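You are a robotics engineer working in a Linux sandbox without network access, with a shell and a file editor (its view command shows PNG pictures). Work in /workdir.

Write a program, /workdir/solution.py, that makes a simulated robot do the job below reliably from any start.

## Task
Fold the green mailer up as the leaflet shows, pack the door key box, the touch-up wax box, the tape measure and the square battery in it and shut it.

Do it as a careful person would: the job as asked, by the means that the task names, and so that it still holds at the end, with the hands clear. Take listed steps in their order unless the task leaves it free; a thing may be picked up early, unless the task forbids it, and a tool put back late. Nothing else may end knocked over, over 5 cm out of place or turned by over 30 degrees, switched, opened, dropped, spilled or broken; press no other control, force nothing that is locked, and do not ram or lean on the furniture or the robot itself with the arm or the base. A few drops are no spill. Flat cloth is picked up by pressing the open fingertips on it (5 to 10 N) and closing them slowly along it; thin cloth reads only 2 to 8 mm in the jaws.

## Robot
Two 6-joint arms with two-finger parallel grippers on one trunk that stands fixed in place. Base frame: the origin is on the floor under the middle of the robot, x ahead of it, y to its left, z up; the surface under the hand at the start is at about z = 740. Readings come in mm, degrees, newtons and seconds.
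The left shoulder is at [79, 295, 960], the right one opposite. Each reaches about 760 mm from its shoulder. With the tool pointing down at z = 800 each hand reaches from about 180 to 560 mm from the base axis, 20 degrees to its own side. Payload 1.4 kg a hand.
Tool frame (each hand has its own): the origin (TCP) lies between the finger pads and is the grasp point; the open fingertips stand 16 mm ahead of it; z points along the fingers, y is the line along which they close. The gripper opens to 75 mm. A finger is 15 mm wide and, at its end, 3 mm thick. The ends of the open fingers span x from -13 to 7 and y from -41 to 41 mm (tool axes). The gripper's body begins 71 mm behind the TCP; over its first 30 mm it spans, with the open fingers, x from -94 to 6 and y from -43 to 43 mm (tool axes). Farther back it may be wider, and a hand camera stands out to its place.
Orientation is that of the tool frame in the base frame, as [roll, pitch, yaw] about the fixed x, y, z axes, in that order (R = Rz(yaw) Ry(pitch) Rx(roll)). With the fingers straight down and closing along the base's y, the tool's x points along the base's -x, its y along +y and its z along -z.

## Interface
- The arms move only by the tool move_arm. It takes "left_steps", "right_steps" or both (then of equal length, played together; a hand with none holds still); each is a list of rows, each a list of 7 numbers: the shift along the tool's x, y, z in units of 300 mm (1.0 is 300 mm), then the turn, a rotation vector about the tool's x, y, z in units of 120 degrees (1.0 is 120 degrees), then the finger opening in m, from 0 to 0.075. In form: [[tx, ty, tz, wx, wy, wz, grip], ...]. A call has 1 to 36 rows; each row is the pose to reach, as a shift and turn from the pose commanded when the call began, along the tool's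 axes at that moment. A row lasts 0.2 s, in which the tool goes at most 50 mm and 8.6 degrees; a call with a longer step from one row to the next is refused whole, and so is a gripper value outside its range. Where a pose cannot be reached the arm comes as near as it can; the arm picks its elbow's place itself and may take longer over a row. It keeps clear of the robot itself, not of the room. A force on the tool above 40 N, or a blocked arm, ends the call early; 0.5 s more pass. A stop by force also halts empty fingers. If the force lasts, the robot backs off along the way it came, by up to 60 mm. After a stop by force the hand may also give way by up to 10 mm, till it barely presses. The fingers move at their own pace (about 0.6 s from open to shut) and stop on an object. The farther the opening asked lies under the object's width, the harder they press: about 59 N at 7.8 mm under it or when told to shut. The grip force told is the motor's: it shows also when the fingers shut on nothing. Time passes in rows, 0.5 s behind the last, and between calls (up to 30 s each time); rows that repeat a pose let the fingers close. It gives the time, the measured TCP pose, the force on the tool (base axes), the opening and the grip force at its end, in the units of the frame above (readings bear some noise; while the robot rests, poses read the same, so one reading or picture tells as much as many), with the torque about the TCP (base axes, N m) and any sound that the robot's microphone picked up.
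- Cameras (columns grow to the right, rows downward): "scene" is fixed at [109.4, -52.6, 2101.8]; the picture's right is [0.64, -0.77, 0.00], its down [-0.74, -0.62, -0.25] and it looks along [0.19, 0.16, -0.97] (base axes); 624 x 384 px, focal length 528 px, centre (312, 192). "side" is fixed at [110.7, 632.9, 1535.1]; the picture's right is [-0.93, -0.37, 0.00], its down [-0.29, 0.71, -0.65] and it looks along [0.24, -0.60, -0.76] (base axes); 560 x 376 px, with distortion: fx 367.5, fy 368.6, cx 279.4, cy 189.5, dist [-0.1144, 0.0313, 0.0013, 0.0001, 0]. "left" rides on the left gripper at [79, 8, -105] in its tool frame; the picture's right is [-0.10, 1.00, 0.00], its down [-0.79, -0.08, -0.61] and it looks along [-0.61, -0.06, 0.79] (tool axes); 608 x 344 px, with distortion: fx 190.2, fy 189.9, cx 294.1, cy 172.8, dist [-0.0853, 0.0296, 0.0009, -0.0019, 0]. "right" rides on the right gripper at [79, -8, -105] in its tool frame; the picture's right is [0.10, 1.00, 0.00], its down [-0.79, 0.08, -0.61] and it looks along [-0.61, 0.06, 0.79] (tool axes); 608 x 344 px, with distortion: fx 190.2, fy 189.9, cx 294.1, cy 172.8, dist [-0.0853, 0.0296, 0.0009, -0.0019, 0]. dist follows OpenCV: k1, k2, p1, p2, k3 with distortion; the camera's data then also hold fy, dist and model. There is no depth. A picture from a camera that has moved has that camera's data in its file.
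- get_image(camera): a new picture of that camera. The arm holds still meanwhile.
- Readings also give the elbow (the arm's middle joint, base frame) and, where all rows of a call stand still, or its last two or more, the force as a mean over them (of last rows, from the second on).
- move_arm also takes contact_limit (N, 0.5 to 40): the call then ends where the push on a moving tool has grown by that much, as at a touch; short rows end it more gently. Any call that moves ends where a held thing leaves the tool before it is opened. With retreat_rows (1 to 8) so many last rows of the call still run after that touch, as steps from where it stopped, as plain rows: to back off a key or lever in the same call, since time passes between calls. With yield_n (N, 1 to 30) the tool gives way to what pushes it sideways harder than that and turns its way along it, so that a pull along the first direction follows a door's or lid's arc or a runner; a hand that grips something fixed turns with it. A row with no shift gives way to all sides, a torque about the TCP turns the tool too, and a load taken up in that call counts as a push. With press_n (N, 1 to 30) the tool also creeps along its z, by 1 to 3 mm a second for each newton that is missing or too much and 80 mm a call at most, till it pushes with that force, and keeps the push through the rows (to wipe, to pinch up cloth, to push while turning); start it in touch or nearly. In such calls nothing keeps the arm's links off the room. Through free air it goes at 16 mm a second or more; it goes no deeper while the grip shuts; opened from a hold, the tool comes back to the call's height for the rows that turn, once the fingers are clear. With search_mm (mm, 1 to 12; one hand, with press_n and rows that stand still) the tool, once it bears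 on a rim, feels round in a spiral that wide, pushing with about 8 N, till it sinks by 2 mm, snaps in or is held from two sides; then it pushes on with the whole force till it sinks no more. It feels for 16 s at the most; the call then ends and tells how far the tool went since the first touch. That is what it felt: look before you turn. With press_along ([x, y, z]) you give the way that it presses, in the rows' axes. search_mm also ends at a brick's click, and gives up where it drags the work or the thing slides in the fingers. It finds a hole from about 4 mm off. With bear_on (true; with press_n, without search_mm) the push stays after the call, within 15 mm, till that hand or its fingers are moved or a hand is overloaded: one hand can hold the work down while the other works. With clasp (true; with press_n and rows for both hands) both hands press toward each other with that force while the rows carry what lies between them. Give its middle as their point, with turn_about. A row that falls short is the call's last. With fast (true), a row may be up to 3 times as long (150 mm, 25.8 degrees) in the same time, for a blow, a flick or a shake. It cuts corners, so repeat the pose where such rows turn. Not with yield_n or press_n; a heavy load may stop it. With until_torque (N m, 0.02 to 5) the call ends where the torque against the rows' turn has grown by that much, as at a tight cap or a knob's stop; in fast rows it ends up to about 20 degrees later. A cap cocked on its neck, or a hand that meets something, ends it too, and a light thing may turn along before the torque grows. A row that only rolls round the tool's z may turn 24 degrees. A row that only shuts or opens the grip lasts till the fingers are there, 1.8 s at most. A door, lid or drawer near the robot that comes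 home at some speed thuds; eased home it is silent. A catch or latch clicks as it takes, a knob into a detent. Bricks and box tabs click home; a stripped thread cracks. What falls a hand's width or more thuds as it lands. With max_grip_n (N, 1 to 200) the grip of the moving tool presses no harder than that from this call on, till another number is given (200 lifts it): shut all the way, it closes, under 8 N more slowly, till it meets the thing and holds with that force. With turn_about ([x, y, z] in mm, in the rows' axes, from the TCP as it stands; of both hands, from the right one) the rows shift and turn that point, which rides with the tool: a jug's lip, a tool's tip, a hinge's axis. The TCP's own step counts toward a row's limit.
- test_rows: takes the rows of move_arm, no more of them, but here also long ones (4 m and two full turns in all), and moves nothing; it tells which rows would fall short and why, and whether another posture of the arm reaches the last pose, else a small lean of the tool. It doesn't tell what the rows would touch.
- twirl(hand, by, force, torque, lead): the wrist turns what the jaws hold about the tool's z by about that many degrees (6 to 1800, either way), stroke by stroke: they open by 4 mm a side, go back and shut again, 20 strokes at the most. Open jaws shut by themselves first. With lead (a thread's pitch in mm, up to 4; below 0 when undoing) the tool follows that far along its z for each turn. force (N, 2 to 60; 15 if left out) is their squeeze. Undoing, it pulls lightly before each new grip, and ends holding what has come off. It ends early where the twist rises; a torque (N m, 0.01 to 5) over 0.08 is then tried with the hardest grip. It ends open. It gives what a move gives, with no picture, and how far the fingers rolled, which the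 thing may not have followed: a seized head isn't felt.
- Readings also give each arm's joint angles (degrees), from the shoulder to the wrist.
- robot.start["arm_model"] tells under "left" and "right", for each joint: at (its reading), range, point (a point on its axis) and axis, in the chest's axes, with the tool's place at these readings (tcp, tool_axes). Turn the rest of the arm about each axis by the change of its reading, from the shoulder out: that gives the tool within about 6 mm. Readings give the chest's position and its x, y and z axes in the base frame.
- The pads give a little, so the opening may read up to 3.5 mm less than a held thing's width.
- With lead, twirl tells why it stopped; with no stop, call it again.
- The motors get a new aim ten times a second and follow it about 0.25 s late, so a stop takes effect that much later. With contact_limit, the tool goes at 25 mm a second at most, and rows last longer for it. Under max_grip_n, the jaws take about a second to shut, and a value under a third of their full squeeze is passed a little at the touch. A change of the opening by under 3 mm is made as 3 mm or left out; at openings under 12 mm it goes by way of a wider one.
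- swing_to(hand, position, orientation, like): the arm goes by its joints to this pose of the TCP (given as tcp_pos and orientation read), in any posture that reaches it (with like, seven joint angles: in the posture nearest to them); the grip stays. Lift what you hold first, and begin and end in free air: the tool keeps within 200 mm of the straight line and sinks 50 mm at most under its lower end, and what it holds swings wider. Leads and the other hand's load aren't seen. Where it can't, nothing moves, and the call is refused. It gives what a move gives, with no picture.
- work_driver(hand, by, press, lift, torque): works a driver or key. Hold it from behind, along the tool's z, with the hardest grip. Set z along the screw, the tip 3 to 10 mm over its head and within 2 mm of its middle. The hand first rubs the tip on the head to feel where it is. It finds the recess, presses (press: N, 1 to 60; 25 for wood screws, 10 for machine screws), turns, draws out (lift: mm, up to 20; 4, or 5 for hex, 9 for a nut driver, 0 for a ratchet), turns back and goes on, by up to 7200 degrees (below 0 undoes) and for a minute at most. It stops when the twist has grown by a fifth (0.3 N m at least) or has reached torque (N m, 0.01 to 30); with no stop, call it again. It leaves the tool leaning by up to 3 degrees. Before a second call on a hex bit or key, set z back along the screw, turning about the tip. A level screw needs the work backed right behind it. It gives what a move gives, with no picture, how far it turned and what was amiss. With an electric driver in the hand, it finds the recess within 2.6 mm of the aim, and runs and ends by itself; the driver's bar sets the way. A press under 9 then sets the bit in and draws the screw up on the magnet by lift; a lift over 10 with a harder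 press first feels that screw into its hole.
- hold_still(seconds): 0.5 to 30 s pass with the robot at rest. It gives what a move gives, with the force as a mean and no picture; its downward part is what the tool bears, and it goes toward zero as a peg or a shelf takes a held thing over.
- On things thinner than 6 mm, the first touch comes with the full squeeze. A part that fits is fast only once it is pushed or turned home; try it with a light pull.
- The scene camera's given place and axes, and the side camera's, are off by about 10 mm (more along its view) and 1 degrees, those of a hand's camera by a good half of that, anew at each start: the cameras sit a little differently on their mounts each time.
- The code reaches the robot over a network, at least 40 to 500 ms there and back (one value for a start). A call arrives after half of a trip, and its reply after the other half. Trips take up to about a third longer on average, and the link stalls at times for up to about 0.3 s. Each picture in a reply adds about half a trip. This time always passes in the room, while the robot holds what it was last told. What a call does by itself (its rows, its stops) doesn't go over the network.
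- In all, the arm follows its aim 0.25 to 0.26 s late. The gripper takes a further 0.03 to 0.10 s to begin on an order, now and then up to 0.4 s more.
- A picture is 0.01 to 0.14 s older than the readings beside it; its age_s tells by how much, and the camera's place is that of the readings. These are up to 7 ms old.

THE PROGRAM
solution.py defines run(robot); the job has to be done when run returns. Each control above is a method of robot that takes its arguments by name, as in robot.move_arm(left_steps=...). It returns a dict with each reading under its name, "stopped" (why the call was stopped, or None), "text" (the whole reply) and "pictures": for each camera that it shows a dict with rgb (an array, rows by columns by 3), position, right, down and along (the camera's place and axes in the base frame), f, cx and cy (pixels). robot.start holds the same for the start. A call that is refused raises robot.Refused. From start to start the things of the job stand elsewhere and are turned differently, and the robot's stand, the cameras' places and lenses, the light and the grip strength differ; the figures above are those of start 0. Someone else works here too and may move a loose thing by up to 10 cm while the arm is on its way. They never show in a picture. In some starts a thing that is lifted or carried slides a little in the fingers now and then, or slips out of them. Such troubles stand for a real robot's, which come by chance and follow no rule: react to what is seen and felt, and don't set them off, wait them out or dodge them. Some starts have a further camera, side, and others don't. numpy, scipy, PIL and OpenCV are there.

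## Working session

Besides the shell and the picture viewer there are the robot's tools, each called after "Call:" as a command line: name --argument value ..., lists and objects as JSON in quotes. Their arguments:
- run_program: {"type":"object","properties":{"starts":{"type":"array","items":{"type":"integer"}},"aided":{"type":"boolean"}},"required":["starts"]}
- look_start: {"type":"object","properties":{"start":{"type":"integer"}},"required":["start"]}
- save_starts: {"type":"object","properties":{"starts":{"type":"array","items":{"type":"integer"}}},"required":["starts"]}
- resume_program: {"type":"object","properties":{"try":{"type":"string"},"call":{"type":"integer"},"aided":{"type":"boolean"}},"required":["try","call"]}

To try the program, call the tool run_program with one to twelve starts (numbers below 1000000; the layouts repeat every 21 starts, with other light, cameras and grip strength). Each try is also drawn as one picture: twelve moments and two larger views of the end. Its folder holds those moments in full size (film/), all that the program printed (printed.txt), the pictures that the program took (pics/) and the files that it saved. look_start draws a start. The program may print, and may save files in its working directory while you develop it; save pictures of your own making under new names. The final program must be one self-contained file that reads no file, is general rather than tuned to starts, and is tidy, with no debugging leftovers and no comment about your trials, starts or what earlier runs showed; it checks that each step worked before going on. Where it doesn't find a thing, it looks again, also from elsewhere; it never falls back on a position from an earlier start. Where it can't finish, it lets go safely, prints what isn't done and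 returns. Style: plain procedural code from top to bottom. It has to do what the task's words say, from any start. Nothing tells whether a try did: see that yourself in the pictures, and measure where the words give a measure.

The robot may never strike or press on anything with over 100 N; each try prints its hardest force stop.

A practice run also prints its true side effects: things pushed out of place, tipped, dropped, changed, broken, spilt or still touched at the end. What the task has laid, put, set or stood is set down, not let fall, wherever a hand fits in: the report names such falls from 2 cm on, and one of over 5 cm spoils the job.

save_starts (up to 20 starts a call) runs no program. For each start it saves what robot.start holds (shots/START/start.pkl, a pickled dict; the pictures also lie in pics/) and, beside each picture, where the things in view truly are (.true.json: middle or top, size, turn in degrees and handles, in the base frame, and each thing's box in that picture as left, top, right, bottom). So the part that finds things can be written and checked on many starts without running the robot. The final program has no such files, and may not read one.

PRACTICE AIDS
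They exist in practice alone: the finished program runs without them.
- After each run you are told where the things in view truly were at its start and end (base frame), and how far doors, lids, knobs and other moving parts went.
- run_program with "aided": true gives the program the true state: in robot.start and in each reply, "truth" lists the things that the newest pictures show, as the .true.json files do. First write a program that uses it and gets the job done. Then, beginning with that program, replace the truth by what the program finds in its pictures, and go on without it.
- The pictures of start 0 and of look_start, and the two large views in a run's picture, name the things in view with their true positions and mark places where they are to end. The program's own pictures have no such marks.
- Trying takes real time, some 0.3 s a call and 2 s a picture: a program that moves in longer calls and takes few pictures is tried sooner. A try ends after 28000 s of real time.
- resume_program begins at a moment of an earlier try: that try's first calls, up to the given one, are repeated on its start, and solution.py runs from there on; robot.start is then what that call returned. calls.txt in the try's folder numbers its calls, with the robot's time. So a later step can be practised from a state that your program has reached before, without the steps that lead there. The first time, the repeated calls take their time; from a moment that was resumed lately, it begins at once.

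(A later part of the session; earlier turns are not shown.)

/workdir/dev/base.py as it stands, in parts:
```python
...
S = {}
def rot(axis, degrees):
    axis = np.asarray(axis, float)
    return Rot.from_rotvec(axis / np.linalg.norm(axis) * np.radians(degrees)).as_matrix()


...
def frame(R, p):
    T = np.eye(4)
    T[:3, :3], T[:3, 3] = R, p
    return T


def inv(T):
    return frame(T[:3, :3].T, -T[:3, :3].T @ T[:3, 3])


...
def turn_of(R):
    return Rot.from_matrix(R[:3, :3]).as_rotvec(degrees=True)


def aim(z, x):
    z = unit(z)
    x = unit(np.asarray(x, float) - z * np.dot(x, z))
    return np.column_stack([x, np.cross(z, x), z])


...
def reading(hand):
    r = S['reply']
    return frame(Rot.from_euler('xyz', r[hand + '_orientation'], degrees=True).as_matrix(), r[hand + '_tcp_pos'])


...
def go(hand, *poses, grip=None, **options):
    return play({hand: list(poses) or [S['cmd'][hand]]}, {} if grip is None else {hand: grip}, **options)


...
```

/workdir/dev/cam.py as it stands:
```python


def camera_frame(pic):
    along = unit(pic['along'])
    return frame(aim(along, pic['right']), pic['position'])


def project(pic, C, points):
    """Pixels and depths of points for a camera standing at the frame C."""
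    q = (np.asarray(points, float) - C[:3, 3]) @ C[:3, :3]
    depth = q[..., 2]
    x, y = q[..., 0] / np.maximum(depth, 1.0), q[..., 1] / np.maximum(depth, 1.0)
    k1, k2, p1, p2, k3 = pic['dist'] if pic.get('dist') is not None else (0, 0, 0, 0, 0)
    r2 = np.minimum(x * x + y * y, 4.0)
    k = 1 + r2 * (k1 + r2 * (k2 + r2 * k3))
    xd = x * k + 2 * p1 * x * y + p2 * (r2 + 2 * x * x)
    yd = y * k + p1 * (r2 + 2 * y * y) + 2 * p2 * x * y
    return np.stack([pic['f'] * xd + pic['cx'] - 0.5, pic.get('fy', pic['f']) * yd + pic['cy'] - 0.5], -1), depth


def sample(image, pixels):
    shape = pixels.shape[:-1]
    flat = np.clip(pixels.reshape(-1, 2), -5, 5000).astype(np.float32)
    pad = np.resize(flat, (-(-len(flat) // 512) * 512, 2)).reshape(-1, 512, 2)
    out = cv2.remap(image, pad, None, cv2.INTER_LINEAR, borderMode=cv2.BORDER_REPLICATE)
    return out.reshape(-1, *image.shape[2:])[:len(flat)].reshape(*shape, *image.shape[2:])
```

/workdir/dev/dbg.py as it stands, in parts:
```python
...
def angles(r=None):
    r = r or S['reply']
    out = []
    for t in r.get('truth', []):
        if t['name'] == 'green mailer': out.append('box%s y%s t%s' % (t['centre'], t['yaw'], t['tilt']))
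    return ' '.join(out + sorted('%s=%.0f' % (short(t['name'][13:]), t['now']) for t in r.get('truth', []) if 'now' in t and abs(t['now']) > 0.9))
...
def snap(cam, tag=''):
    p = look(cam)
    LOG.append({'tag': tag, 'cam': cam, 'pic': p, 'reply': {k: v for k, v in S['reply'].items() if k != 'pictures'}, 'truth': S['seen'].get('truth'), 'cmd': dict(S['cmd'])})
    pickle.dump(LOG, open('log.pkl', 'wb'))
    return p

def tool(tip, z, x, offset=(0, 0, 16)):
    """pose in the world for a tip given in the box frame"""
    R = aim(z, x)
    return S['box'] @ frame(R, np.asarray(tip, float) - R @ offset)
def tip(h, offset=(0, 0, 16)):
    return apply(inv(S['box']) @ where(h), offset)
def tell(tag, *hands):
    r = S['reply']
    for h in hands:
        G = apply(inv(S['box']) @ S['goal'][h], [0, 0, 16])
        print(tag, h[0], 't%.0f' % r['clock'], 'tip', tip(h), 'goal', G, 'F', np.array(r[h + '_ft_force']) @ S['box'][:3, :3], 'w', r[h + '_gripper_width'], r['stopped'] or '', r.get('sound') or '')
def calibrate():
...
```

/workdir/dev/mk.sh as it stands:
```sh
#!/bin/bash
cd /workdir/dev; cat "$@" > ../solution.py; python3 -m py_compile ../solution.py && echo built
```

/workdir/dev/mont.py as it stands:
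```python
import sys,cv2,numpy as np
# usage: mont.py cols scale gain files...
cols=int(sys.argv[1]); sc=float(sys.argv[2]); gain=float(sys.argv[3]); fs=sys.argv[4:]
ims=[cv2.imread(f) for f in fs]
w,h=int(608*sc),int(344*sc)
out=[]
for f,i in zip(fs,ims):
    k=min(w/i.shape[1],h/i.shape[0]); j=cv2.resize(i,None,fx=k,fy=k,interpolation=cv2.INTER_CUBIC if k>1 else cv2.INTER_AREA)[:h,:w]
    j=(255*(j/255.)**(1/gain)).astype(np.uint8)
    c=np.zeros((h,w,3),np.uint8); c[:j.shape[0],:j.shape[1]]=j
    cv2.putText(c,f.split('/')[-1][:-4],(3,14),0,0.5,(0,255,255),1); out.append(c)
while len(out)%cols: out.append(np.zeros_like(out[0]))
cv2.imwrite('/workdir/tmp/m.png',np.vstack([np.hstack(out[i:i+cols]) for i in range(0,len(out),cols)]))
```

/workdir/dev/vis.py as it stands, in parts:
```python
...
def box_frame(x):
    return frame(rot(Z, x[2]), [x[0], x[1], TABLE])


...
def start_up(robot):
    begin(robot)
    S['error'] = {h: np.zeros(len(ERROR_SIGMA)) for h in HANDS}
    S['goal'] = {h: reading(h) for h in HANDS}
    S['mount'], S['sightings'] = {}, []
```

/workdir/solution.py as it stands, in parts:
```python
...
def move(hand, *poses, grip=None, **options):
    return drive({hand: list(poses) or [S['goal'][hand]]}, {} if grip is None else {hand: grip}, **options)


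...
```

Call:
run_program --starts '[13]' --aided true

```text
start 13: the program ran to its end; ended at 71 s after 48 calls; force stops 0; side effects: welcome box is still touched; picture: runs/007_start13/film.png
truly, at the start (base frame, mm): green mailer middle [422.0, -1.0, 741.0], turned -81.0 degrees; door key box middle [590.0, 307.0, 748.0], turned 7.0 degrees; green mailer inside top [426.0, -1.0, 743.0], turned -81.0 degrees; touch-up wax box middle [395.0, 419.0, 748.0], turned -72.0 degrees; tape measure middle [575.0, -184.0, 748.0], turned 52.0 degrees; square battery middle [389.0, -312.0, 748.0], turned 158.0 degrees; green mailer right front ear middle [358.0, -121.0, 741.0], turned to -0.0 degrees (shut 90.0, open 0.0); green mailer right wall top middle [445.0, -150.0, 741.0], turned to 0.0 degrees (shut 90.0, open 0.0); green mailer right outer wall middle [440.0, -118.0, 741.0], turned to -0.0 degrees (shut 90.0, open 0.0); green mailer right inner wall middle [450.0, -181.0, 741.0], turned to 0.0 degrees (shut 90.0, open 0.0); green mailer front wall middle [341.0, -14.0, 741.0], turned to 0.0 degrees (shut 90.0, open 0.0); green mailer right back ear middle [519.0, -97.0, 741.0], turned to 0.0 degrees (shut 90.0, open 0.0); green mailer back wall middle [505.0, 11.0, 741.0], turned to -0.0 degrees (shut 90.0, open 0.0); green mailer right lid wing middle [600.0, -74.0, 741.0], turned to 0.0 degrees (shut 90.0, open 0.0); green mailer left front ear middle [325.0, 94.0, 741.0], turned to -0.0 degrees (shut 90.0, open 0.0); green mailer left outer wall middle [405.0, 115.0, 741.0], turned to -0.0 degrees (shut 90.0, open 0.0)
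truly, at the end (base frame, mm): green mailer middle [423.0, -1.0, 741.0], turned -81.0 degrees; door key box middle [590.0, 307.0, 748.0], turned 7.0 degrees; green mailer inside top [426.0, -1.0, 743.0], turned -81.0 degrees; touch-up wax box middle [395.0, 419.0, 748.0], turned -72.0 degrees; tape measure middle [575.0, -184.0, 748.0], turned 52.0 degrees; square battery middle [389.0, -312.0, 748.0], turned 158.0 degrees; green mailer right outer wall middle [440.0, -117.0, 741.0], turned to 0.0 degrees (shut 90.0, open 0.0); green mailer left front ear middle [325.0, 94.0, 742.0], turned to 0.0 degrees (shut 90.0, open 0.0); green mailer front wall middle [341.0, -14.0, 742.0], turned to 0.0 degrees (shut 90.0, open 0.0); green mailer right front ear middle [358.0, -121.0, 742.0], turned to 0.0 degrees (shut 90.0, open 0.0); green mailer right wall top middle [445.0, -149.0, 742.0], turned to -0.0 degrees (shut 90.0, open 0.0); green mailer back wall middle [505.0, 11.0, 741.0], turned to 0.0 degrees (shut 90.0, open 0.0); green mailer right back ear middle [520.0, -96.0, 741.0], turned to 0.0 degrees (shut 90.0, open 0.0); green mailer right inner wall middle [450.0, -181.0, 742.0], turned to -0.0 degrees (shut 90.0, open 0.0); green mailer left outer wall middle [405.0, 115.0, 741.0], turned to 0.0 degrees (shut 90.0, open 0.0); green mailer left wall top middle [400.0, 147.0, 742.0], turned to -0.0 degrees (shut 90.0, open 0.0)
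truly, parts that move: green mailer right front ear turns from 90 (shut) to 0 (open) degrees: -0 at the start, -0 to -0 on the way, 0 at the end; green mailer right wall top turns from 90 (shut) to 0 (open) degrees: 0 at the start, 0 to 0 on the way, -0 at the end; green mailer right outer wall turns from 90 (shut) to 0 (open) degrees: -0 at the start, -0 to -0 on the way, 0 at the end; green mailer right inner wall turns from 90 (shut) to 0 (open) degrees: 0 at the start, 0 to 0 on the way, -0 at the end; green mailer front wall turns from 90 (shut) to 0 (open) degrees: 0 at the start, 0 to 0 on the way, 0 at the end; green mailer right back ear turns from 90 (shut) to 0 (open) degrees: 0 at the start, 0 to 0 on the way, 0 at the end; green mailer back wall turns from 90 (shut) to 0 (open) degrees: -0 at the start, -0 to -0 on the way, 0 at the end; green mailer right lid wing turns from 90 (shut) to 0 (open) degrees: 0 at the start, 0 to 0 on the way, 0 at the end
.  40.] F [ 2.3 -7.3  0. ] w 0.0  
r r t39 tip [ 46.3 -11.4  10.6] goal [ 45. -10.  15.] F [-0.3  1.7  1.3] w 0.0  
r r t40 tip [45.1 -8.5  8.8] goal [ 45. -10.   8.] F [ 0.4 -0.6  2.5] w 0.0  
r r t42 tip [44.7 -7.8  7.4] goal [ 45. -10.   6.] F [0.2 1.2 2. ] w 0.0  
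r r t43 tip [45.4 -8.7  4.6] goal [ 45. -10.   4.] F [-0.7  0.1  3.4] w 0.0  
r r t44 tip [44.7 -8.6  3.1] goal [ 45. -10.   2.] F [ 0.4 -0.1  2.4] w 0.0  
r r t45 tip [ 45.  -10.1   0.7] goal [ 45. -10.   0.] F [-0.2  0.9  2.9] w 0.0  
r r t47 tip [ 45.2 -10.1   0.4] goal [ 45. -10.  -2.] F [-0.3 -1.4  3.1] w 0.0  
r r t48 tip [45.1 -9.6  0.5] goal [ 45. -10.  -4.] F [ 2.9 -8.2  4.3] w 0.0  
r r t49 tip [ 43.5 -10.7  -0.1] goal [ 45. -10.  -8.] F [ 0.5 -1.6  6. ] w 0.0  
a l t52 tip [ -53.5 -127.7   42.7] goal [ -50. -125.   40.] F [-3.7 -2.8  0.6] w 0.0  
l l t54 tip [ -51.7 -125.2   27.8] goal [ -50. -125.   10.] F [-0.5  0.3  3.3] w 0.0  
l l t54 tip [ -50.4 -124.6   28.3] goal [ -50. -125.    4.] F [-0.2  1.   2.5] w 0.0  
l l t56 tip [ -50.4 -124.7   28.2] goal [ -50. -125.    2.] F [-0.1  0.4  3.5] w 0.0  
l l t56 tip [ -50.5 -124.7   28.1] goal [ -50. -125.    0.] F [0.7 1.4 2.5] w 0.0  
l l t58 tip [ -50.5 -124.8   28.1] goal [ -50. -125.   -2.] F [-1.   0.7  1.8] w 0.0  
l l t59 tip [ -52.7 -121.4   27.8] goal [ -50. -120.   -1.] F [-0.7 -2.2  1.9] w 0.0  
l l t60 tip [ -49.4 -112.6   29.6] goal [ -50. -116.   -1.] F [-1.8 -2.8  0.8] w 0.0  
l l t61 tip [ -52.  -111.7   27.6] goal [ -50. -113.   -1.] F [-1.2 -2.1  2.5] w 0.0  
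l l t63 tip [ -54.3 -110.2   25.9] goal [ -50. -110.   -1.] F [-2.4 -2.2  1.6] w 0.0  
l l t64 tip [-45.5 -99.9  31.8] goal [ -50. -107.   -1.] F [-0.5 -2.1  1.6] w 0.0  
box[423.0, -1.0, 741.0] y-81.0 t0
l l t65 tip [ -48.5 -102.1   30.5] goal [ -50.  -106.9    2.8] F [ 1.5  1.5 -0.2] w 0.0  
box[423.0, -1.0, 741.0] y-81.0 t0
l l t66 tip [ -51.7 -104.4   29.5] goal [ -50.  -106.7    5.5] F [ 1.3  0.2 -0.9] w 0.0  
box[423.0, -1.0, 741.0] y-81.0 t0
l l t68 tip [ -53.9 -106.6   28.5] goal [ -50.  -106.2    9.2] F [ 1.9  0.4 -2.8] w 0.0  
box[423.0, -1.0, 741.0] y-81.0 t0
l l t69 tip [ -57.4 -108.3   31.7] goal [ -50.  -105.2   13.7] F [ 0.4 -1.1 -3.2] w 0.0  
box[423.0, -1.0, 741.0] y-81.0 t0
l l t70 tip [-50.1 -94.9  45.8] goal [ -50.  -102.    22.4] F [-0.  -1.6 -3.3] w 0.0  
box[423.0, -1.0, 741.0] y-81.0 t0
l l t71 tip [-58.1 -96.   49.9] goal [-50.  -94.6  34.1] F [ 1.  -1.7 -4. ] w 0.0  
box[423.0, -1.0, 741.0] y-81.0 t0
box[423.0, -1.0, 741.0] y-81.0 t0
```

```bash
cd /workdir; head -12 runs/007_start13/printed.txt | cut -c1-400; sed -n '17,22p;30,33p' runs/007_start13/calls.txt; python3 -c "
import pickle
L=pickle.load(open('runs/007_start13/log.pkl','rb')); print(L[0]['reply']['text'][-900:])"; python3 dev/mont.py 3 1 1.4 runs/007_start13/film/1[01]*.png $(ls runs/007_start13/pics/*.png | tail -1)
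```

```text
mount 0.07240850105881691 [  77.    12.9 -113.5] [138, 127, 140, 206]
mount 0.093355193734169 [  75.4  -11.6 -110.8] [173, 97, 144, 179]
res 4.665077618869605 1.235802430015393 [array([425.6,  -0.4, -81.6])] {'left': array([ 0.2, -0.4,  0.9, -1.7,  2.1,  0.4, -0.9, -2.5, -0.5, -0.1, -0.1, -0.3, -0. ,  0.1, -0.1, -0.1, -0. ]), 'right': array([-0.4,  0.4, -0.3,  0.1,  1. ,  0.6,  0.9,  2.5, -1.3, -0.5, -0.2, -0.3, -0. ,  0.1, -0. , -0.2,  0. ])}
STATE {'places': [array([425.6,  -0.4, -81.6])]}
a r t38 tip [ 44.9 -13.2  38.1] goal [ 45. -10.  40.] F [ 2.3 -7.3  0. ] w 0.0  
r r t39 tip [ 46.3 -11.4  10.6] goal [ 45. -10.  15.] F [-0.3  1.7  1.3] w 0.0  
r r t40 tip [45.1 -8.5  8.8] goal [ 45. -10.   8.] F [ 0.4 -0.6  2.5] w 0.0  
r r t42 tip [44.7 -7.8  7.4] goal [ 45. -10.   6.] F [0.2 1.2 2. ] w 0.0  
r r t43 tip [45.4 -8.7  4.6] goal [ 45. -10.   4.] F [-0.7  0.1  3.4] w 0.0  
r r t44 tip [44.7 -8.6  3.1] goal [ 45. -10.   2.] F [ 0.4 -0.1  2.4] w 0.0  
r r t45 tip [ 45.  -10.1   0.7] goal [ 45. -10.   0.] F [-0.2  0.9  2.9] w 0.0  
r r t47 tip [ 45.2 -10.1   0.4] goal [ 45. -10.  -2.] F [-0.3 -1.4  3.1] w 0.0  
17 30.8 s move_arm
18 31.0 s get_image
19 34.0 s move_arm
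20 37.6 s move_arm
21 38.9 s move_arm
22 40.2 s move_arm
30 52.4 s move_arm
31 53.5 s move_arm
32 54.4 s move_arm
33 55.5 s move_arm
clock: 64.0
left_tcp_pos: [311.1, 33.8, 787.7]
left_orientation: [-161.6, 14.4, -166.3]
left_ft_force: [-2.2, 0.2, 1.6]
left_mean force: [-3.6, 1.72, 1.44]
left_ft_torque: [-0.02, 0.0, 0.11]
left_gripper_width: 0.0
left_grasp_force: 42.0
left_joint angles: [41.6, 22.6, 0.0, 128.0, 6.1, 90.8, 52.7]
left_elbow: [151.1, 219.3, 1204.1]
right_tcp_pos: [418.1, -49.0, 758.7]
right_orientation: [156.8, -0.1, -170.2]
right_ft_force: [-0.3, -1.1, 6.7]
right_mean force: [-0.59, -1.31, 6.58]
right_ft_torque: [-0.07, 0.04, -0.06]
right_gripper_width: 0.0
right_grasp_force: 42.0
right_joint angles: [25.2, 53.7, 0.0, 81.4, 38.5, 67.7, 16.7]
right_elbow: [270.9, -201.0, 1115.9]
left joints allow a turn about the tool's z of: [180.0, -60.0]
chest position: [0.0, 0.1, 959.9]
chest axes: [[1.0, 0.0, 0.0001], [0.0, 1.0, 0.0], [-0.0001, 0.0, 1.0]]
```

View /workdir/tmp/m.png

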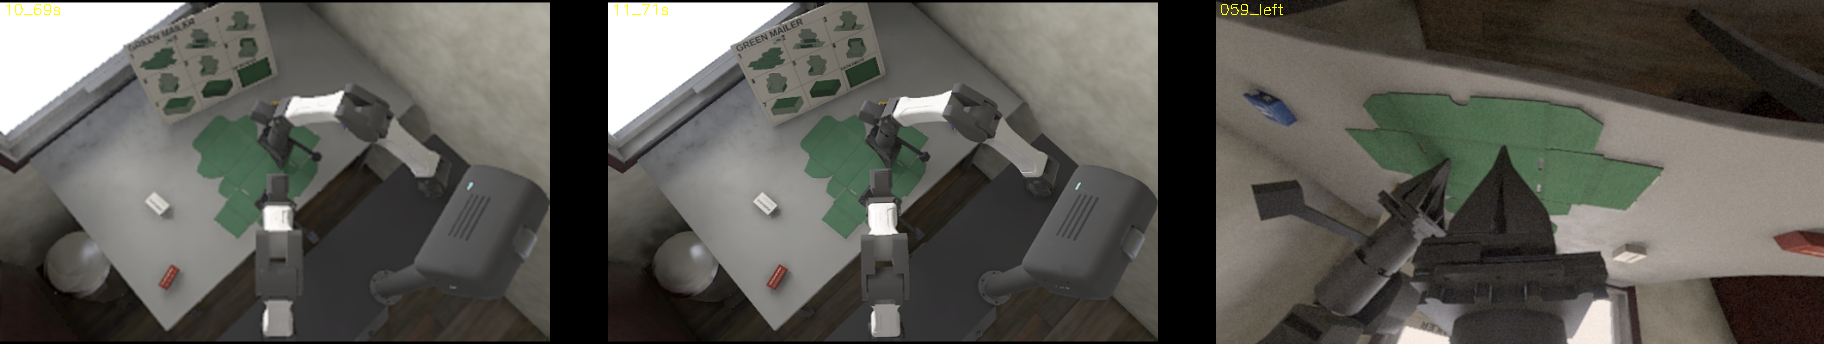

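```bash
cd /workdir; cat >> dev/dbg.py <<'E'
def test(h, *poses):
    rows = [inv(S['cmd'][h]) @ T for T in poses]
    r = S['robot'].test_rows(**{h + '_steps': [[*map(float, M[:3, 3] / 300), *map(float, turn_of(M) / 120), S['grip'][h] / 1000] for M in rows]})
    return r
E
cat > dev/e6.py <<'E'

def run(robot):
    start_up(robot)
    T = reading('left').copy(); T[2, 3] -= 30
    r = test('left', T); print(r)
    T = reading('right').copy(); T[2, 3] += 100; T[1, 3] -= 250
    go('right', T)
    T = reading('left').copy(); T[2, 3] -= 30
    r = test('left', T); print(r['text'])
    T = reading('left').copy(); T[0, 3] -= 130
    r = test('left', T); print(r['text'])
    T = reading('left').copy(); T[0, 3] += 430
    r = test('left', T); print(r['text'])
E
dev/mk.sh base.py cam.py model.py vis.py dbg.py e6.py
```

```text
built
```

Call:
resume_program --try "007_start13" --call 35

```text
start 13: the program ran to its end; ended at 60 s after 5 calls; force stops 0; side effects: none; picture: runs/008_start13/film.png
truly, at the start (base frame, mm): green mailer middle [422.0, -1.0, 741.0], turned -81.0 degrees; door key box middle [590.0, 307.0, 748.0], turned 7.0 degrees; green mailer inside top [426.0, -1.0, 743.0], turned -81.0 degrees; touch-up wax box middle [395.0, 419.0, 748.0], turned -72.0 degrees; tape measure middle [575.0, -184.0, 748.0], turned 52.0 degrees; square battery middle [389.0, -312.0, 748.0], turned 158.0 degrees; green mailer right front ear middle [358.0, -121.0, 741.0], turned to -0.0 degrees (shut 90.0, open 0.0); green mailer right wall top middle [445.0, -150.0, 741.0], turned to 0.0 degrees (shut 90.0, open 0.0); green mailer right outer wall middle [440.0, -118.0, 741.0], turned to -0.0 degrees (shut 90.0, open 0.0); green mailer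 right inner wall middle [450.0, -181.0, 741.0], turned to 0.0 degrees (shut 90.0, open 0.0); green mailer front wall middle [341.0, -14.0, 741.0], turned to 0.0 degrees (shut 90.0, open 0.0); green mailer right back ear middle [519.0, -97.0, 741.0], turned to 0.0 degrees (shut 90.0, open 0.0); green mailer back wall middle [505.0, 11.0, 741.0], turned to -0.0 degrees (shut 90.0, open 0.0); green mailer right lid wing middle [600.0, -74.0, 741.0], turned to 0.0 degrees (shut 90.0, open 0.0); green mailer left front ear middle [325.0, 94.0, 741.0], turned to -0.0 degrees (shut 90.0, open 0.0); green mailer left outer wall middle [405.0, 115.0, 741.0], turned to -0.0 degrees (shut 90.0, open 0.0)
truly, at the end (base frame, mm): green mailer middle [418.0, -19.0, 742.0], turned -80.0 degrees; door key box middle [590.0, 307.0, 748.0], turned 7.0 degrees; green mailer inside top [422.0, -19.0, 743.0], turned -80.0 degrees; touch-up wax box middle [395.0, 419.0, 748.0], turned -72.0 degrees; tape measure middle [575.0, -184.0, 748.0], turned 52.0 degrees; square battery middle [389.0, -312.0, 748.0], turned 158.0 degrees; green mailer left front ear middle [319.0, 74.0, 742.0], turned to 0.0 degrees (shut 90.0, open 0.0); green mailer front wall middle [337.0, -34.0, 742.0], turned to 0.1 degrees (shut 90.0, open 0.0); green mailer left outer wall middle [398.0, 96.0, 742.0], turned to 0.0 degrees (shut 90.0, open 0.0); green mailer right inner wall middle [450.0, -198.0, 742.0], turned to 0.0 degrees (shut 90.0, open 0.0); green mailer left wall top middle [392.0, 128.0, 742.0], turned to -0.0 degrees (shut 90.0, open 0.0); green mailer right wall top middle [444.0, -167.0, 742.0], turned to 0.0 degrees (shut 90.0, open 0.0); green mailer left inner wall middle [387.0, 160.0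, 742.0], turned to 0.0 degrees (shut 90.0, open 0.0); green mailer right front ear middle [357.0, -140.0, 742.0], turned to 0.0 degrees (shut 90.0, open 0.0); green mailer right outer wall middle [439.0, -135.0, 742.0], turned to 0.1 degrees (shut 90.0, open 0.0); green mailer left back ear middle [480.0, 102.0, 742.0], turned to 0.0 degrees (shut 90.0, open 0.0)
truly, parts that move: green mailer right front ear turns from 90 (shut) to 0 (open) degrees: -0 at the start, -0 to -0 on the way, 0 at the end; green mailer right wall top turns from 90 (shut) to 0 (open) degrees: 0 at the start, 0 to 0 on the way, 0 at the end; green mailer right outer wall turns from 90 (shut) to 0 (open) degrees: -0 at the start, -0 to 0.1 on the way, 0.1 at the end; green mailer right inner wall turns from 90 (shut) to 0 (open) degrees: 0 at the start, 0 to 0 on the way, 0 at the end; green mailer front wall turns from 90 (shut) to 0 (open) degrees: 0 at the start, 0 to 0.1 on the way, 0.1 at the end; green mailer right back ear turns from 90 (shut) to 0 (open) degrees: 0 at the start, 0 to 0 on the way, 0 at the end; green mailer back wall turns from 90 (shut) to 0 (open) degrees: -0 at the start, -0 to -0 on the way, 0 at the end; green mailer right lid wing turns from 90 (shut) to 0 (open) degrees: 0 at the start, 0 to 0 on the way, 0 at the end
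{'stopped': None, 'text': "left hand would fall short: row 1 (row 1: the arm would meet the robot's body; short by 29.0 mm and 0.0 degrees; no clear posture reaches the last pose from here; it does with the tool turned by [-12.0, 8.0, -5.0] degrees about the base axes)", 'left hand would fall short': "row 1 (row 1: the arm would meet the robot's body; short by 29.0 mm and 0.0 degrees; no clear posture reaches the last pose from here; it does with the tool turned by [-12.0, 8.0, -5.0] degrees about the base axes)", 'pictures': {}}
left hand would fall short: row 1 (row 1: the arm would meet the robot's body; short by 29.0 mm and 0.0 degrees; no clear posture reaches the last pose from here; it does with the tool turned by [-12.0, 8.0, -5.0] degrees about the base axes)
left hand would fall short: row 1 (row 1: the arm would meet the robot's body; short by 130.0 mm and 0.0 degrees; no clear posture reaches the last pose from here)
left hand would fall short: row 1 (row 1: the arm is stretched; short by 132.0 mm and 0.0 degrees; no clear posture reaches the last pose from here)
```

```bash
cd /workdir
cat >> dev/dbg.py <<'E'
import copy, base64, zlib
CK = {}
class Counter:
    def __init__(s, robot, n=0): s.robot, s.n, s.start, s.Refused = robot, n, robot.start, robot.Refused
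    def __getattr__(s, name):
        def f(**k):
            s.n += 1
            return getattr(s.robot, name)(**k)
        return f
def ckpt(name):
    CK[name] = (S['robot'].n, copy.deepcopy({k: v for k, v in S.items() if k not in ('robot', 'reply', 'seen')}))
    pickle.dump(CK, open('ckpt.pkl', 'wb'))
    print('CKPT', name, S['robot'].n)
def resume(robot):
    start_up(Counter(robot))
    if 'SAVED' in globals():
        name, n, st = pickle.loads(zlib.decompress(base64.b64decode(SAVED)))
        S.update(st); S['robot'].n = n
        return name
E
cat > dev/mk.py <<'E'
import sys, pickle, base64, zlib, glob, py_compile
src = ''.join(open('/workdir/dev/%s.py' % f).read() for f in sys.argv[1].split())
if len(sys.argv) > 2:
    d = glob.glob('/workdir/runs/%s*' % sys.argv[2])[0]
    n, st = pickle.load(open(d + '/ckpt.pkl', 'rb'))[sys.argv[3]]
    src += '\nSAVED = %r\n' % base64.b64encode(zlib.compress(pickle.dumps((sys.argv[3], n, st))))
    print('resume', d.split('/')[-1], n)
open('/workdir/solution.py', 'w').write(src)
py_compile.compile('/workdir/solution.py', doraise=True)
E
cat > dev/e5.py <<'E'

def run(robot):
    if not resume(robot):
        calibrate()
        RZ, RX = [-0.4, 0, -1], [0, -1, 0]
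        move('right', tool([45, 0, 40], RZ, RX), grip=0)
        move('right', tool([45, 0, 5], RZ, RX), tool([45, 0, -10], RZ, RX), rest=2, step=10); tell('r', 'right')
        ckpt('held')
    LZ, LX = [0.3, 0.2, -1], [-1, 0, 0]
    move('left', tool([-50, -128, 40], LZ, LX), grip=0); tell('a', 'left')
    for z in (6, 0, -3):
        move('left', tool([-50, -128, z], LZ, LX), rest=2); tell('l', 'left')
    for v in (-118, -114, -110, -106):
        move('left', tool([-50, v, -3], LZ, LX), rest=2); tell('l', 'left')
    snap('left'); print(angles())
    for a in (0, 4, 8, 15, 25, 40):
        move('left', tool([-50, -54 - 51 * np.cos(np.radians(a)), 51 * np.sin(np.radians(a))], LZ, LX), rest=1); tell('l', 'left'); print(angles())
    snap('left'); print(angles())
E
python3 dev/mk.py "base cam model vis dbg e5"
```

```text
(no output)
```

Call:
run_program --starts '[13]' --aided true

```text
start 13: the program ran to its end; ended at 61 s after 37 calls; force stops 0; side effects: welcome box is still touched; picture: runs/009_start13/film.png
truly, at the start (base frame, mm): green mailer middle [422.0, -1.0, 741.0], turned -81.0 degrees; door key box middle [590.0, 307.0, 748.0], turned 7.0 degrees; green mailer inside top [426.0, -1.0, 743.0], turned -81.0 degrees; touch-up wax box middle [395.0, 419.0, 748.0], turned -72.0 degrees; tape measure middle [575.0, -184.0, 748.0], turned 52.0 degrees; square battery middle [389.0, -312.0, 748.0], turned 158.0 degrees; green mailer right front ear middle [358.0, -121.0, 741.0], turned to -0.0 degrees (shut 90.0, open 0.0); green mailer right wall top middle [445.0, -150.0, 741.0], turned to 0.0 degrees (shut 90.0, open 0.0); green mailer right outer wall middle [440.0, -118.0, 741.0], turned to -0.0 degrees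 (shut 90.0, open 0.0); green mailer right inner wall middle [450.0, -181.0, 741.0], turned to 0.0 degrees (shut 90.0, open 0.0); green mailer front wall middle [341.0, -14.0, 741.0], turned to 0.0 degrees (shut 90.0, open 0.0); green mailer right back ear middle [519.0, -97.0, 741.0], turned to 0.0 degrees (shut 90.0, open 0.0); green mailer back wall middle [505.0, 11.0, 741.0], turned to -0.0 degrees (shut 90.0, open 0.0); green mailer right lid wing middle [600.0, -74.0, 741.0], turned to 0.0 degrees (shut 90.0, open 0.0); green mailer left front ear middle [325.0, 94.0, 741.0], turned to -0.0 degrees (shut 90.0, open 0.0); green mailer left outer wall middle [405.0, 115.0, 741.0], turned to -0.0 degrees (shut 90.0, open 0.0)
truly, at the end (base frame, mm): green mailer middle [422.0, -1.0, 741.0], turned -81.0 degrees; door key box middle [590.0, 307.0, 748.0], turned 7.0 degrees; green mailer inside top [426.0, -1.0, 743.0], turned -81.0 degrees; touch-up wax box middle [395.0, 419.0, 748.0], turned -72.0 degrees; tape measure middle [575.0, -184.0, 748.0], turned 52.0 degrees; square battery middle [389.0, -312.0, 748.0], turned 158.0 degrees; green mailer right outer wall middle [440.0, -118.0, 741.0], turned to 0.0 degrees (shut 90.0, open 0.0); green mailer left front ear middle [325.0, 94.0, 742.0], turned to 0.0 degrees (shut 90.0, open 0.0); green mailer front wall middle [341.0, -14.0, 741.0], turned to 0.0 degrees (shut 90.0, open 0.0); green mailer back wall middle [505.0, 11.0, 741.0], turned to 0.0 degrees (shut 90.0, open 0.0); green mailer right wall top middle [445.0, -149.0, 741.0], turned to -0.0 degrees (shut 90.0, open 0.0); green mailer right front ear middle [358.0, -121.0, 742.0], turned to 0.0 degrees (shut 90.0, open 0.0); green mailer right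 back ear middle [519.0, -96.0, 741.0], turned to 0.0 degrees (shut 90.0, open 0.0); green mailer left outer wall middle [405.0, 115.0, 741.0], turned to 0.0 degrees (shut 90.0, open 0.0); green mailer right inner wall middle [450.0, -181.0, 741.0], turned to -0.0 degrees (shut 90.0, open 0.0); green mailer left wall top middle [400.0, 147.0, 741.0], turned to -0.0 degrees (shut 90.0, open 0.0)
truly, parts that move: green mailer right front ear turns from 90 (shut) to 0 (open) degrees: -0 at the start, -0 to -0 on the way, 0 at the end; green mailer right wall top turns from 90 (shut) to 0 (open) degrees: 0 at the start, 0 to 0 on the way, -0 at the end; green mailer right outer wall turns from 90 (shut) to 0 (open) degrees: -0 at the start, -0 to -0 on the way, 0 at the end; green mailer right inner wall turns from 90 (shut) to 0 (open) degrees: 0 at the start, 0 to 0 on the way, -0 at the end; green mailer front wall turns from 90 (shut) to 0 (open) degrees: 0 at the start, 0 to 0 on the way, 0 at the end; green mailer right back ear turns from 90 (shut) to 0 (open) degrees: 0 at the start, 0 to 0 on the way, 0 at the end; green mailer back wall turns from 90 (shut) to 0 (open) degrees: -0 at the start, -0 to -0 on the way, 0 at the end; green mailer right lid wing turns from 90 (shut) to 0 (open) degrees: 0 at the start, 0 to 0 on the way, 0 at the end
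mount 0.07942179590463638 [  77.1   12.6 -113.5] [139, 130, 140, 210]
mount 0.09970882907509804 [  75.4  -11.5 -110.8] [174, 98, 143, 178]
res 4.247657342075525 1.1038752427880703 [array([425.9,  -1.4, -81.5])] {'left': array([ 0.3, -0.1,  0.3, -1.4,  2. ,  0.6, -1.2, -2.2, -0.6,  0.2,  0.3, -0.5, -0. ,  0. , -0.1, -0.2, -0. ]), 'right': array([-0.4,  0.3, -0.2,  0.1,  1. ,  0.5,  1.2,  2.2, -1.5, -0.5, -0.2, -0.3, -0.1,  0.1, -0. , -0.2,  0. ])}
r r t41 tip [44.2 -0.7  0.5] goal [ 45.   0. -10.] F [ 0.4 -0.4  7.1] w 0.0  
CKPT held 21
a l t45 tip [ -51.8 -129.5   39.9] goal [ -50. -128.   40.] F [-4.  -1.6  1.7] w 0.0  
l l t46 tip [ -53.2 -130.8    5.7] goal [ -50. -128.    6.] F [0.4 0.2 2.4] w 0.0  
l l t48 tip [ -53.  -130.7    1.2] goal [ -50. -128.    0.] F [-5.4 -1.2  3.2] w 0.0  
l l t49 tip [ -53.9 -128.8    1. ] goal [ -50. -128.   -3.] F [-4.9 -4.2  5.9] w 0.0  
l l t50 tip [ -54.2 -128.7    1. ] goal [ -50. -118.   -3.] F [-5.8 -6.5  8.1] w 0.0  
l l t52 tip [ -54.  -128.1    0.8] goal [ -50. -114.   -3.] F [-4.8 -8.6  8.7] w 0.0  
l l t53 tip [ -54.  -127.9    0.9] goal [ -50. -110.   -3.] F [-5.1 -9.9  9.4] w 0.0  
l l t54 tip [ -54.2 -127.5    0.8] goal [ -50. -106.   -3.] F [ -4.9 -10.3   9.8] w 0.0  
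box[422.0, -1.0, 741.0] y-81.0 t0
l l t56 tip [ -54.3 -127.5    1. ] goal [ -50. -105.    0.] F [ -4.5 -10.3   8.1] w 0.0  
box[422.0, -1.0, 741.0] y-81.0 t0
l l t57 tip [ -54.3 -127.5    1.2] goal [ -50.  -104.9    3.6] F [-3.3 -9.7  6.3] w 0.0  
box[422.0, -1.0, 741.0] y-81.0 t0
l l t58 tip [ -50.8 -104.9    7.4] goal [ -50.  -104.5    7.1] F [ 0.6  0.4 -2. ] w 0.0  
box[422.0, -1.0, 741.0] y-81.0 t0
l l t59 tip [ -51.1 -104.    12. ] goal [ -50.  -103.3   13.2] F [ 0.6 -0.8 -4.2] w 0.0  
box[422.0, -1.0, 741.0] y-81.0 t0
l l t60 tip [ -49.9 -103.    19.6] goal [ -50.  -100.2   21.6] F [ 0.4 -2.3 -3.8] w 0.0  
box[422.0, -1.0, 741.0] y-81.0 t0
l l t61 tip [-49.8 -94.8  30.9] goal [-50.  -93.1  32.8] F [ 0.8 -0.6 -3.2] w 0.0  
box[422.0, -1.0, 741.0] y-81.0 t0
box[422.0, -1.0, 741.0] y-81.0 t0
```

```bash
cd /workdir; cat > dev/e5.py <<'E'

def run(robot):
    resume(robot)
    move('right', tool([45, 0, 30], [-0.4, 0, -1], [0, -1, 0]), tool([200, 0, 120], [-0.4, 0, -1], [0, -1, 0]))
    def pose(a, w, z, va=-43):
        R = rot(X, -a) @ aim([0, 0, -1], [-1, 0, 0])
        s = np.sign(R[1, 1])
        return S['box'] @ frame(R, np.array([-40, va, z]) - R @ [0, s * w / 2, 13.5])
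    move('left', pose(-2.2, 75, 40), grip=75); tell('a', 'left')
    move('left', pose(-2.2, 75, 8), rest=1); tell('a', 'left')
    move('left', pose(-2.2, 75, -5), rest=1, step=5); tell('a', 'left')
    def both():
        w = S['reply']['left_gripper_width']
        print('   tips', tip('left', (0, w / 2, 13.5)), tip('left', (0, -w / 2, 13.5)), 'w', w, S['reply']['left_grasp_force'], 'F', np.array(S['reply']['left_ft_force']) @ S['box'][:3, :3], angles())
    both(); snap('left'); ckpt('down')
    move('left', pose(-2.2, 75, -5), grip=0, max_grip_n=5, rest=8); both()
    snap('left')
    for a in (3, 8, 15, 25, 35):
        move('left', pose(a, S['reply']['left_gripper_width'], -5), rest=1, turn=2); both()
    snap('left')
    move('left', grip=75, rest=3); both()
    S['reply'] = robot.hold_still(seconds=3); both()
E
python3 dev/mk.py "base cam model vis dbg e5" 009 held
```

```text
resume 009_start13 21
```

Call:
resume_program --try "009_start13" --call 21 --aided true

```text
start 13: the program ran to its end; ended at 68 s after 15 calls; force stops 0; side effects: welcome box front is still touched; picture: runs/010_start13/film.png
truly, at the start (base frame, mm): green mailer middle [422.0, -1.0, 741.0], turned -81.0 degrees; door key box middle [590.0, 307.0, 748.0], turned 7.0 degrees; green mailer inside top [426.0, -1.0, 743.0], turned -81.0 degrees; touch-up wax box middle [395.0, 419.0, 748.0], turned -72.0 degrees; tape measure middle [575.0, -184.0, 748.0], turned 52.0 degrees; square battery middle [389.0, -312.0, 748.0], turned 158.0 degrees; green mailer right front ear middle [358.0, -121.0, 741.0], turned to -0.0 degrees (shut 90.0, open 0.0); green mailer right wall top middle [445.0, -150.0, 741.0], turned to 0.0 degrees (shut 90.0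, open 0.0); green mailer right outer wall middle [440.0, -118.0, 741.0], turned to -0.0 degrees (shut 90.0, open 0.0); green mailer right inner wall middle [450.0, -181.0, 741.0], turned to 0.0 degrees (shut 90.0, open 0.0); green mailer front wall middle [341.0, -14.0, 741.0], turned to 0.0 degrees (shut 90.0, open 0.0); green mailer right back ear middle [519.0, -97.0, 741.0], turned to 0.0 degrees (shut 90.0, open 0.0); green mailer back wall middle [505.0, 11.0, 741.0], turned to -0.0 degrees (shut 90.0, open 0.0); green mailer right lid wing middle [600.0, -74.0, 741.0], turned to 0.0 degrees (shut 90.0, open 0.0); green mailer left front ear middle [325.0, 94.0, 741.0], turned to -0.0 degrees (shut 90.0, open 0.0); green mailer left outer wall middle [405.0, 115.0, 741.0], turned to -0.0 degrees (shut 90.0, open 0.0)
truly, at the end (base frame, mm): green mailer middle [436.0, 1.0, 742.0], turned -82.0 degrees; door key box middle [590.0, 307.0, 748.0], turned 7.0 degrees; green mailer inside top [440.0, 2.0, 743.0], turned -82.0 degrees; touch-up wax box middle [395.0, 419.0, 748.0], turned -72.0 degrees; tape measure middle [575.0, -184.0, 748.0], turned 52.0 degrees; square battery middle [389.0, -312.0, 748.0], turned 158.0 degrees; green mailer front wall middle [355.0, -10.0, 741.0], turned to 0.0 degrees (shut 90.0, open 0.0); green mailer left front ear middle [340.0, 97.0, 742.0], turned to 0.3 degrees (shut 90.0, open 0.0); green mailer left outer wall middle [420.0, 117.0, 742.0], turned to 0.0 degrees (shut 90.0, open 0.0); green mailer right inner wall middle [462.0, -179.0, 742.0], turned to -0.0 degrees (shut 90.0, open 0.0); green mailer left wall top middle [415.0, 150.0, 742.0], turned to -0.0 degrees (shut 90.0, open 0.0); green mailer right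 wall top middle [457.0, -147.0, 742.0], turned to -0.1 degrees (shut 90.0, open 0.0); green mailer right front ear middle [371.0, -118.0, 742.0], turned to 0.0 degrees (shut 90.0, open 0.0); green mailer right outer wall middle [453.0, -115.0, 742.0], turned to 0.1 degrees (shut 90.0, open 0.0); green mailer left inner wall middle [411.0, 181.0, 742.0], turned to -0.0 degrees (shut 90.0, open 0.0); green mailer back wall middle [519.0, 13.0, 742.0], turned to -0.0 degrees (shut 90.0, open 0.0)
truly, parts that move: green mailer right front ear turns from 90 (shut) to 0 (open) degrees: -0 at the start, -0 to -0 on the way, 0 at the end; green mailer right wall top turns from 90 (shut) to 0 (open) degrees: 0 at the start, -0.1 to 0 on the way, -0.1 at the end; green mailer right outer wall turns from 90 (shut) to 0 (open) degrees: -0 at the start, -0 to 0.1 on the way, 0.1 at the end; green mailer right inner wall turns from 90 (shut) to 0 (open) degrees: 0 at the start, 0 to 0 on the way, -0 at the end; green mailer front wall turns from 90 (shut) to 0 (open) degrees: 0 at the start, 0 to 0.6 on the way, 0 at the end; green mailer right back ear turns from 90 (shut) to 0 (open) degrees: 0 at the start, 0 to 0 on the way, 0 at the end; green mailer back wall turns from 90 (shut) to 0 (open) degrees: -0 at the start, -0.1 to -0 on the way, -0 at the end; green mailer right lid wing turns from 90 (shut) to 0 (open) degrees: 0 at the start, 0 to 0 on the way, 0 at the end
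a l t48 tip [-40.3 -80.7  36.1] goal [-40.  -80.4  36.1] F [-5.  -3.3  1. ] w 74.9  
a l t49 tip [-43.4 -82.4   3.8] goal [-40.  -80.4   4.1] F [0.  1.  2.2] w 74.9  
a l t50 tip [-40.  -81.5   0.6] goal [-40.  -80.4  -8.9] F [-1.8 -0.1  8.2] w 74.9  
   tips [-39.8 -44.2   4.7] [ -40.2 -119.     1.6] w 74.9 0.1 F [-1.8 -0.1  8.2] box[422.0, -1.0, 742.0] y-81.0 t0
CKPT down 26
   tips [-40.2 -52.6   4.1] [ -39.7 -108.2    1.9] w 55.7 3.9 F [-3.4 -2.4  5.5] box[425.0, -2.0, 742.0] y-81.0 t0
   tips [-38.4 -50.8   4.5] [-38.5 -89.8   6.4] w 39.0 0.1 F [-5.3 -5.2  5.1] box[431.0, -3.0, 742.0] y-82.0 t0
   tips [-38.  -57.7   4.5] [-38.  -71.9   6.6] w 14.4 0.1 F [-4.8 -5.6  4.1] box[427.0, -3.0, 742.0] y-81.0 t0
   tips [-38.5 -58.6   4.7] [-38.5 -58.6   4.7] w 0.0 3.7 F [-5.7 -7.6  4.1] box[426.0, -3.0, 741.0] y-82.0 t0
   tips [-39.1 -54.3   5.2] [-39.1 -54.3   5.2] w 0.0 3.4 F [-5.  -9.7  4.4] box[429.0, -2.0, 742.0] y-82.0 t0
   tips [-39.7 -53.4   5.2] [-39.7 -53.4   5.2] w 0.0 4.0 F [ -6.7 -10.6   5.4] box[429.0, -2.0, 742.0] y-82.0 t0
   tips [-40.6 -44.1   5. ] [ -37.8 -106.    45.9] w 74.2 0.1 F [ 0.9 -1.3  5. ] box[436.0, 1.0, 742.0] y-82.0 t0
   tips [-40.7 -44.    5. ] [ -37.8 -105.9   45.9] w 74.2 0.0 F [ 2.  -1.9  4.7] box[436.0, 1.0, 742.0] y-82.0 t0
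```

```bash
cd /workdir; cat >> dev/dbg.py <<'E'
def true_angle(name):
    for t in S['reply']['truth']:
        if t['name'] == 'green mailer ' + name: return t['now']
def truth_pose():
    loc = {'front wall': (0, -54), 'back wall': (0, 54), 'right outer wall': (88.3, 0), 'left outer wall': (-88.3, 0)}
    t = {t['name']: t for t in S['reply']['truth']}['green mailer']
    return np.array([t['centre'][0], t['centre'][1], t['yaw']])
def follow_truth():
    """shift the believed box by what the truth has moved since the first call"""
    if 'truth0' not in S: S['truth0'] = (truth_pose(), S['places'][-1].copy())
    S['box'] = box_frame(S['truth0'][1] + truth_pose() - S['truth0'][0])
E
cat > dev/e5.py <<'E'

def run(robot):
    resume(robot)
    follow_truth()
    move('right', tool([45, 0, 30], [-0.4, 0, -1], [0, -1, 0]), tool([200, 0, 120], [-0.4, 0, -1], [0, -1, 0]))
    def pose(a, w, z, va=-41):
        R = rot(X, -a) @ aim([0, 0, -1], [-1, 0, 0])
        s = np.sign(R[1, 1])
        return S['box'] @ frame(R, np.array([-40, va, z]) - R @ [0, s * w / 2, 13.5])
    def both():
        follow_truth()
        w = S['reply']['left_gripper_width']
        print('   tips', tip('left', (0, w / 2, 13.5))[1:], tip('left', (0, -w / 2, 13.5))[1:], 'w', w, S['reply']['left_grasp_force'], 'F', np.array(S['reply']['left_ft_force']) @ S['box'][:3, :3], angles())
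    for roll, depth, g in ((-1.5, -20, 3), (-1.5, -25, 6), (-2.5, -25, 6)):
        print(roll, depth, g)
        move('left', pose(roll, 75, 30), pose(roll, 75, 10), grip=75, max_grip_n=200, rest=1)
        move('left', pose(roll, 75, depth), rest=1, step=5); both()
        move('left', grip=0, max_grip_n=g, rest=3); both()
        for a in (3, 8, 15, 25):
            move('left', pose(a, S['reply']['left_gripper_width'], depth), rest=0, turn=2); both()
            if S['reply']['left_gripper_width'] < 50: break
        snap('left')
        if true_angle('front wall') > 8: break
        move('left', pose(a, S['reply']['left_gripper_width'], 30))
    ckpt('up')
    move('left', grip=75, rest=3); both()
    S['reply'] = robot.hold_still(seconds=3); both()
E
python3 dev/mk.py "base cam model vis dbg e5" 009 held
```

```text
resume 009_start13 21
```

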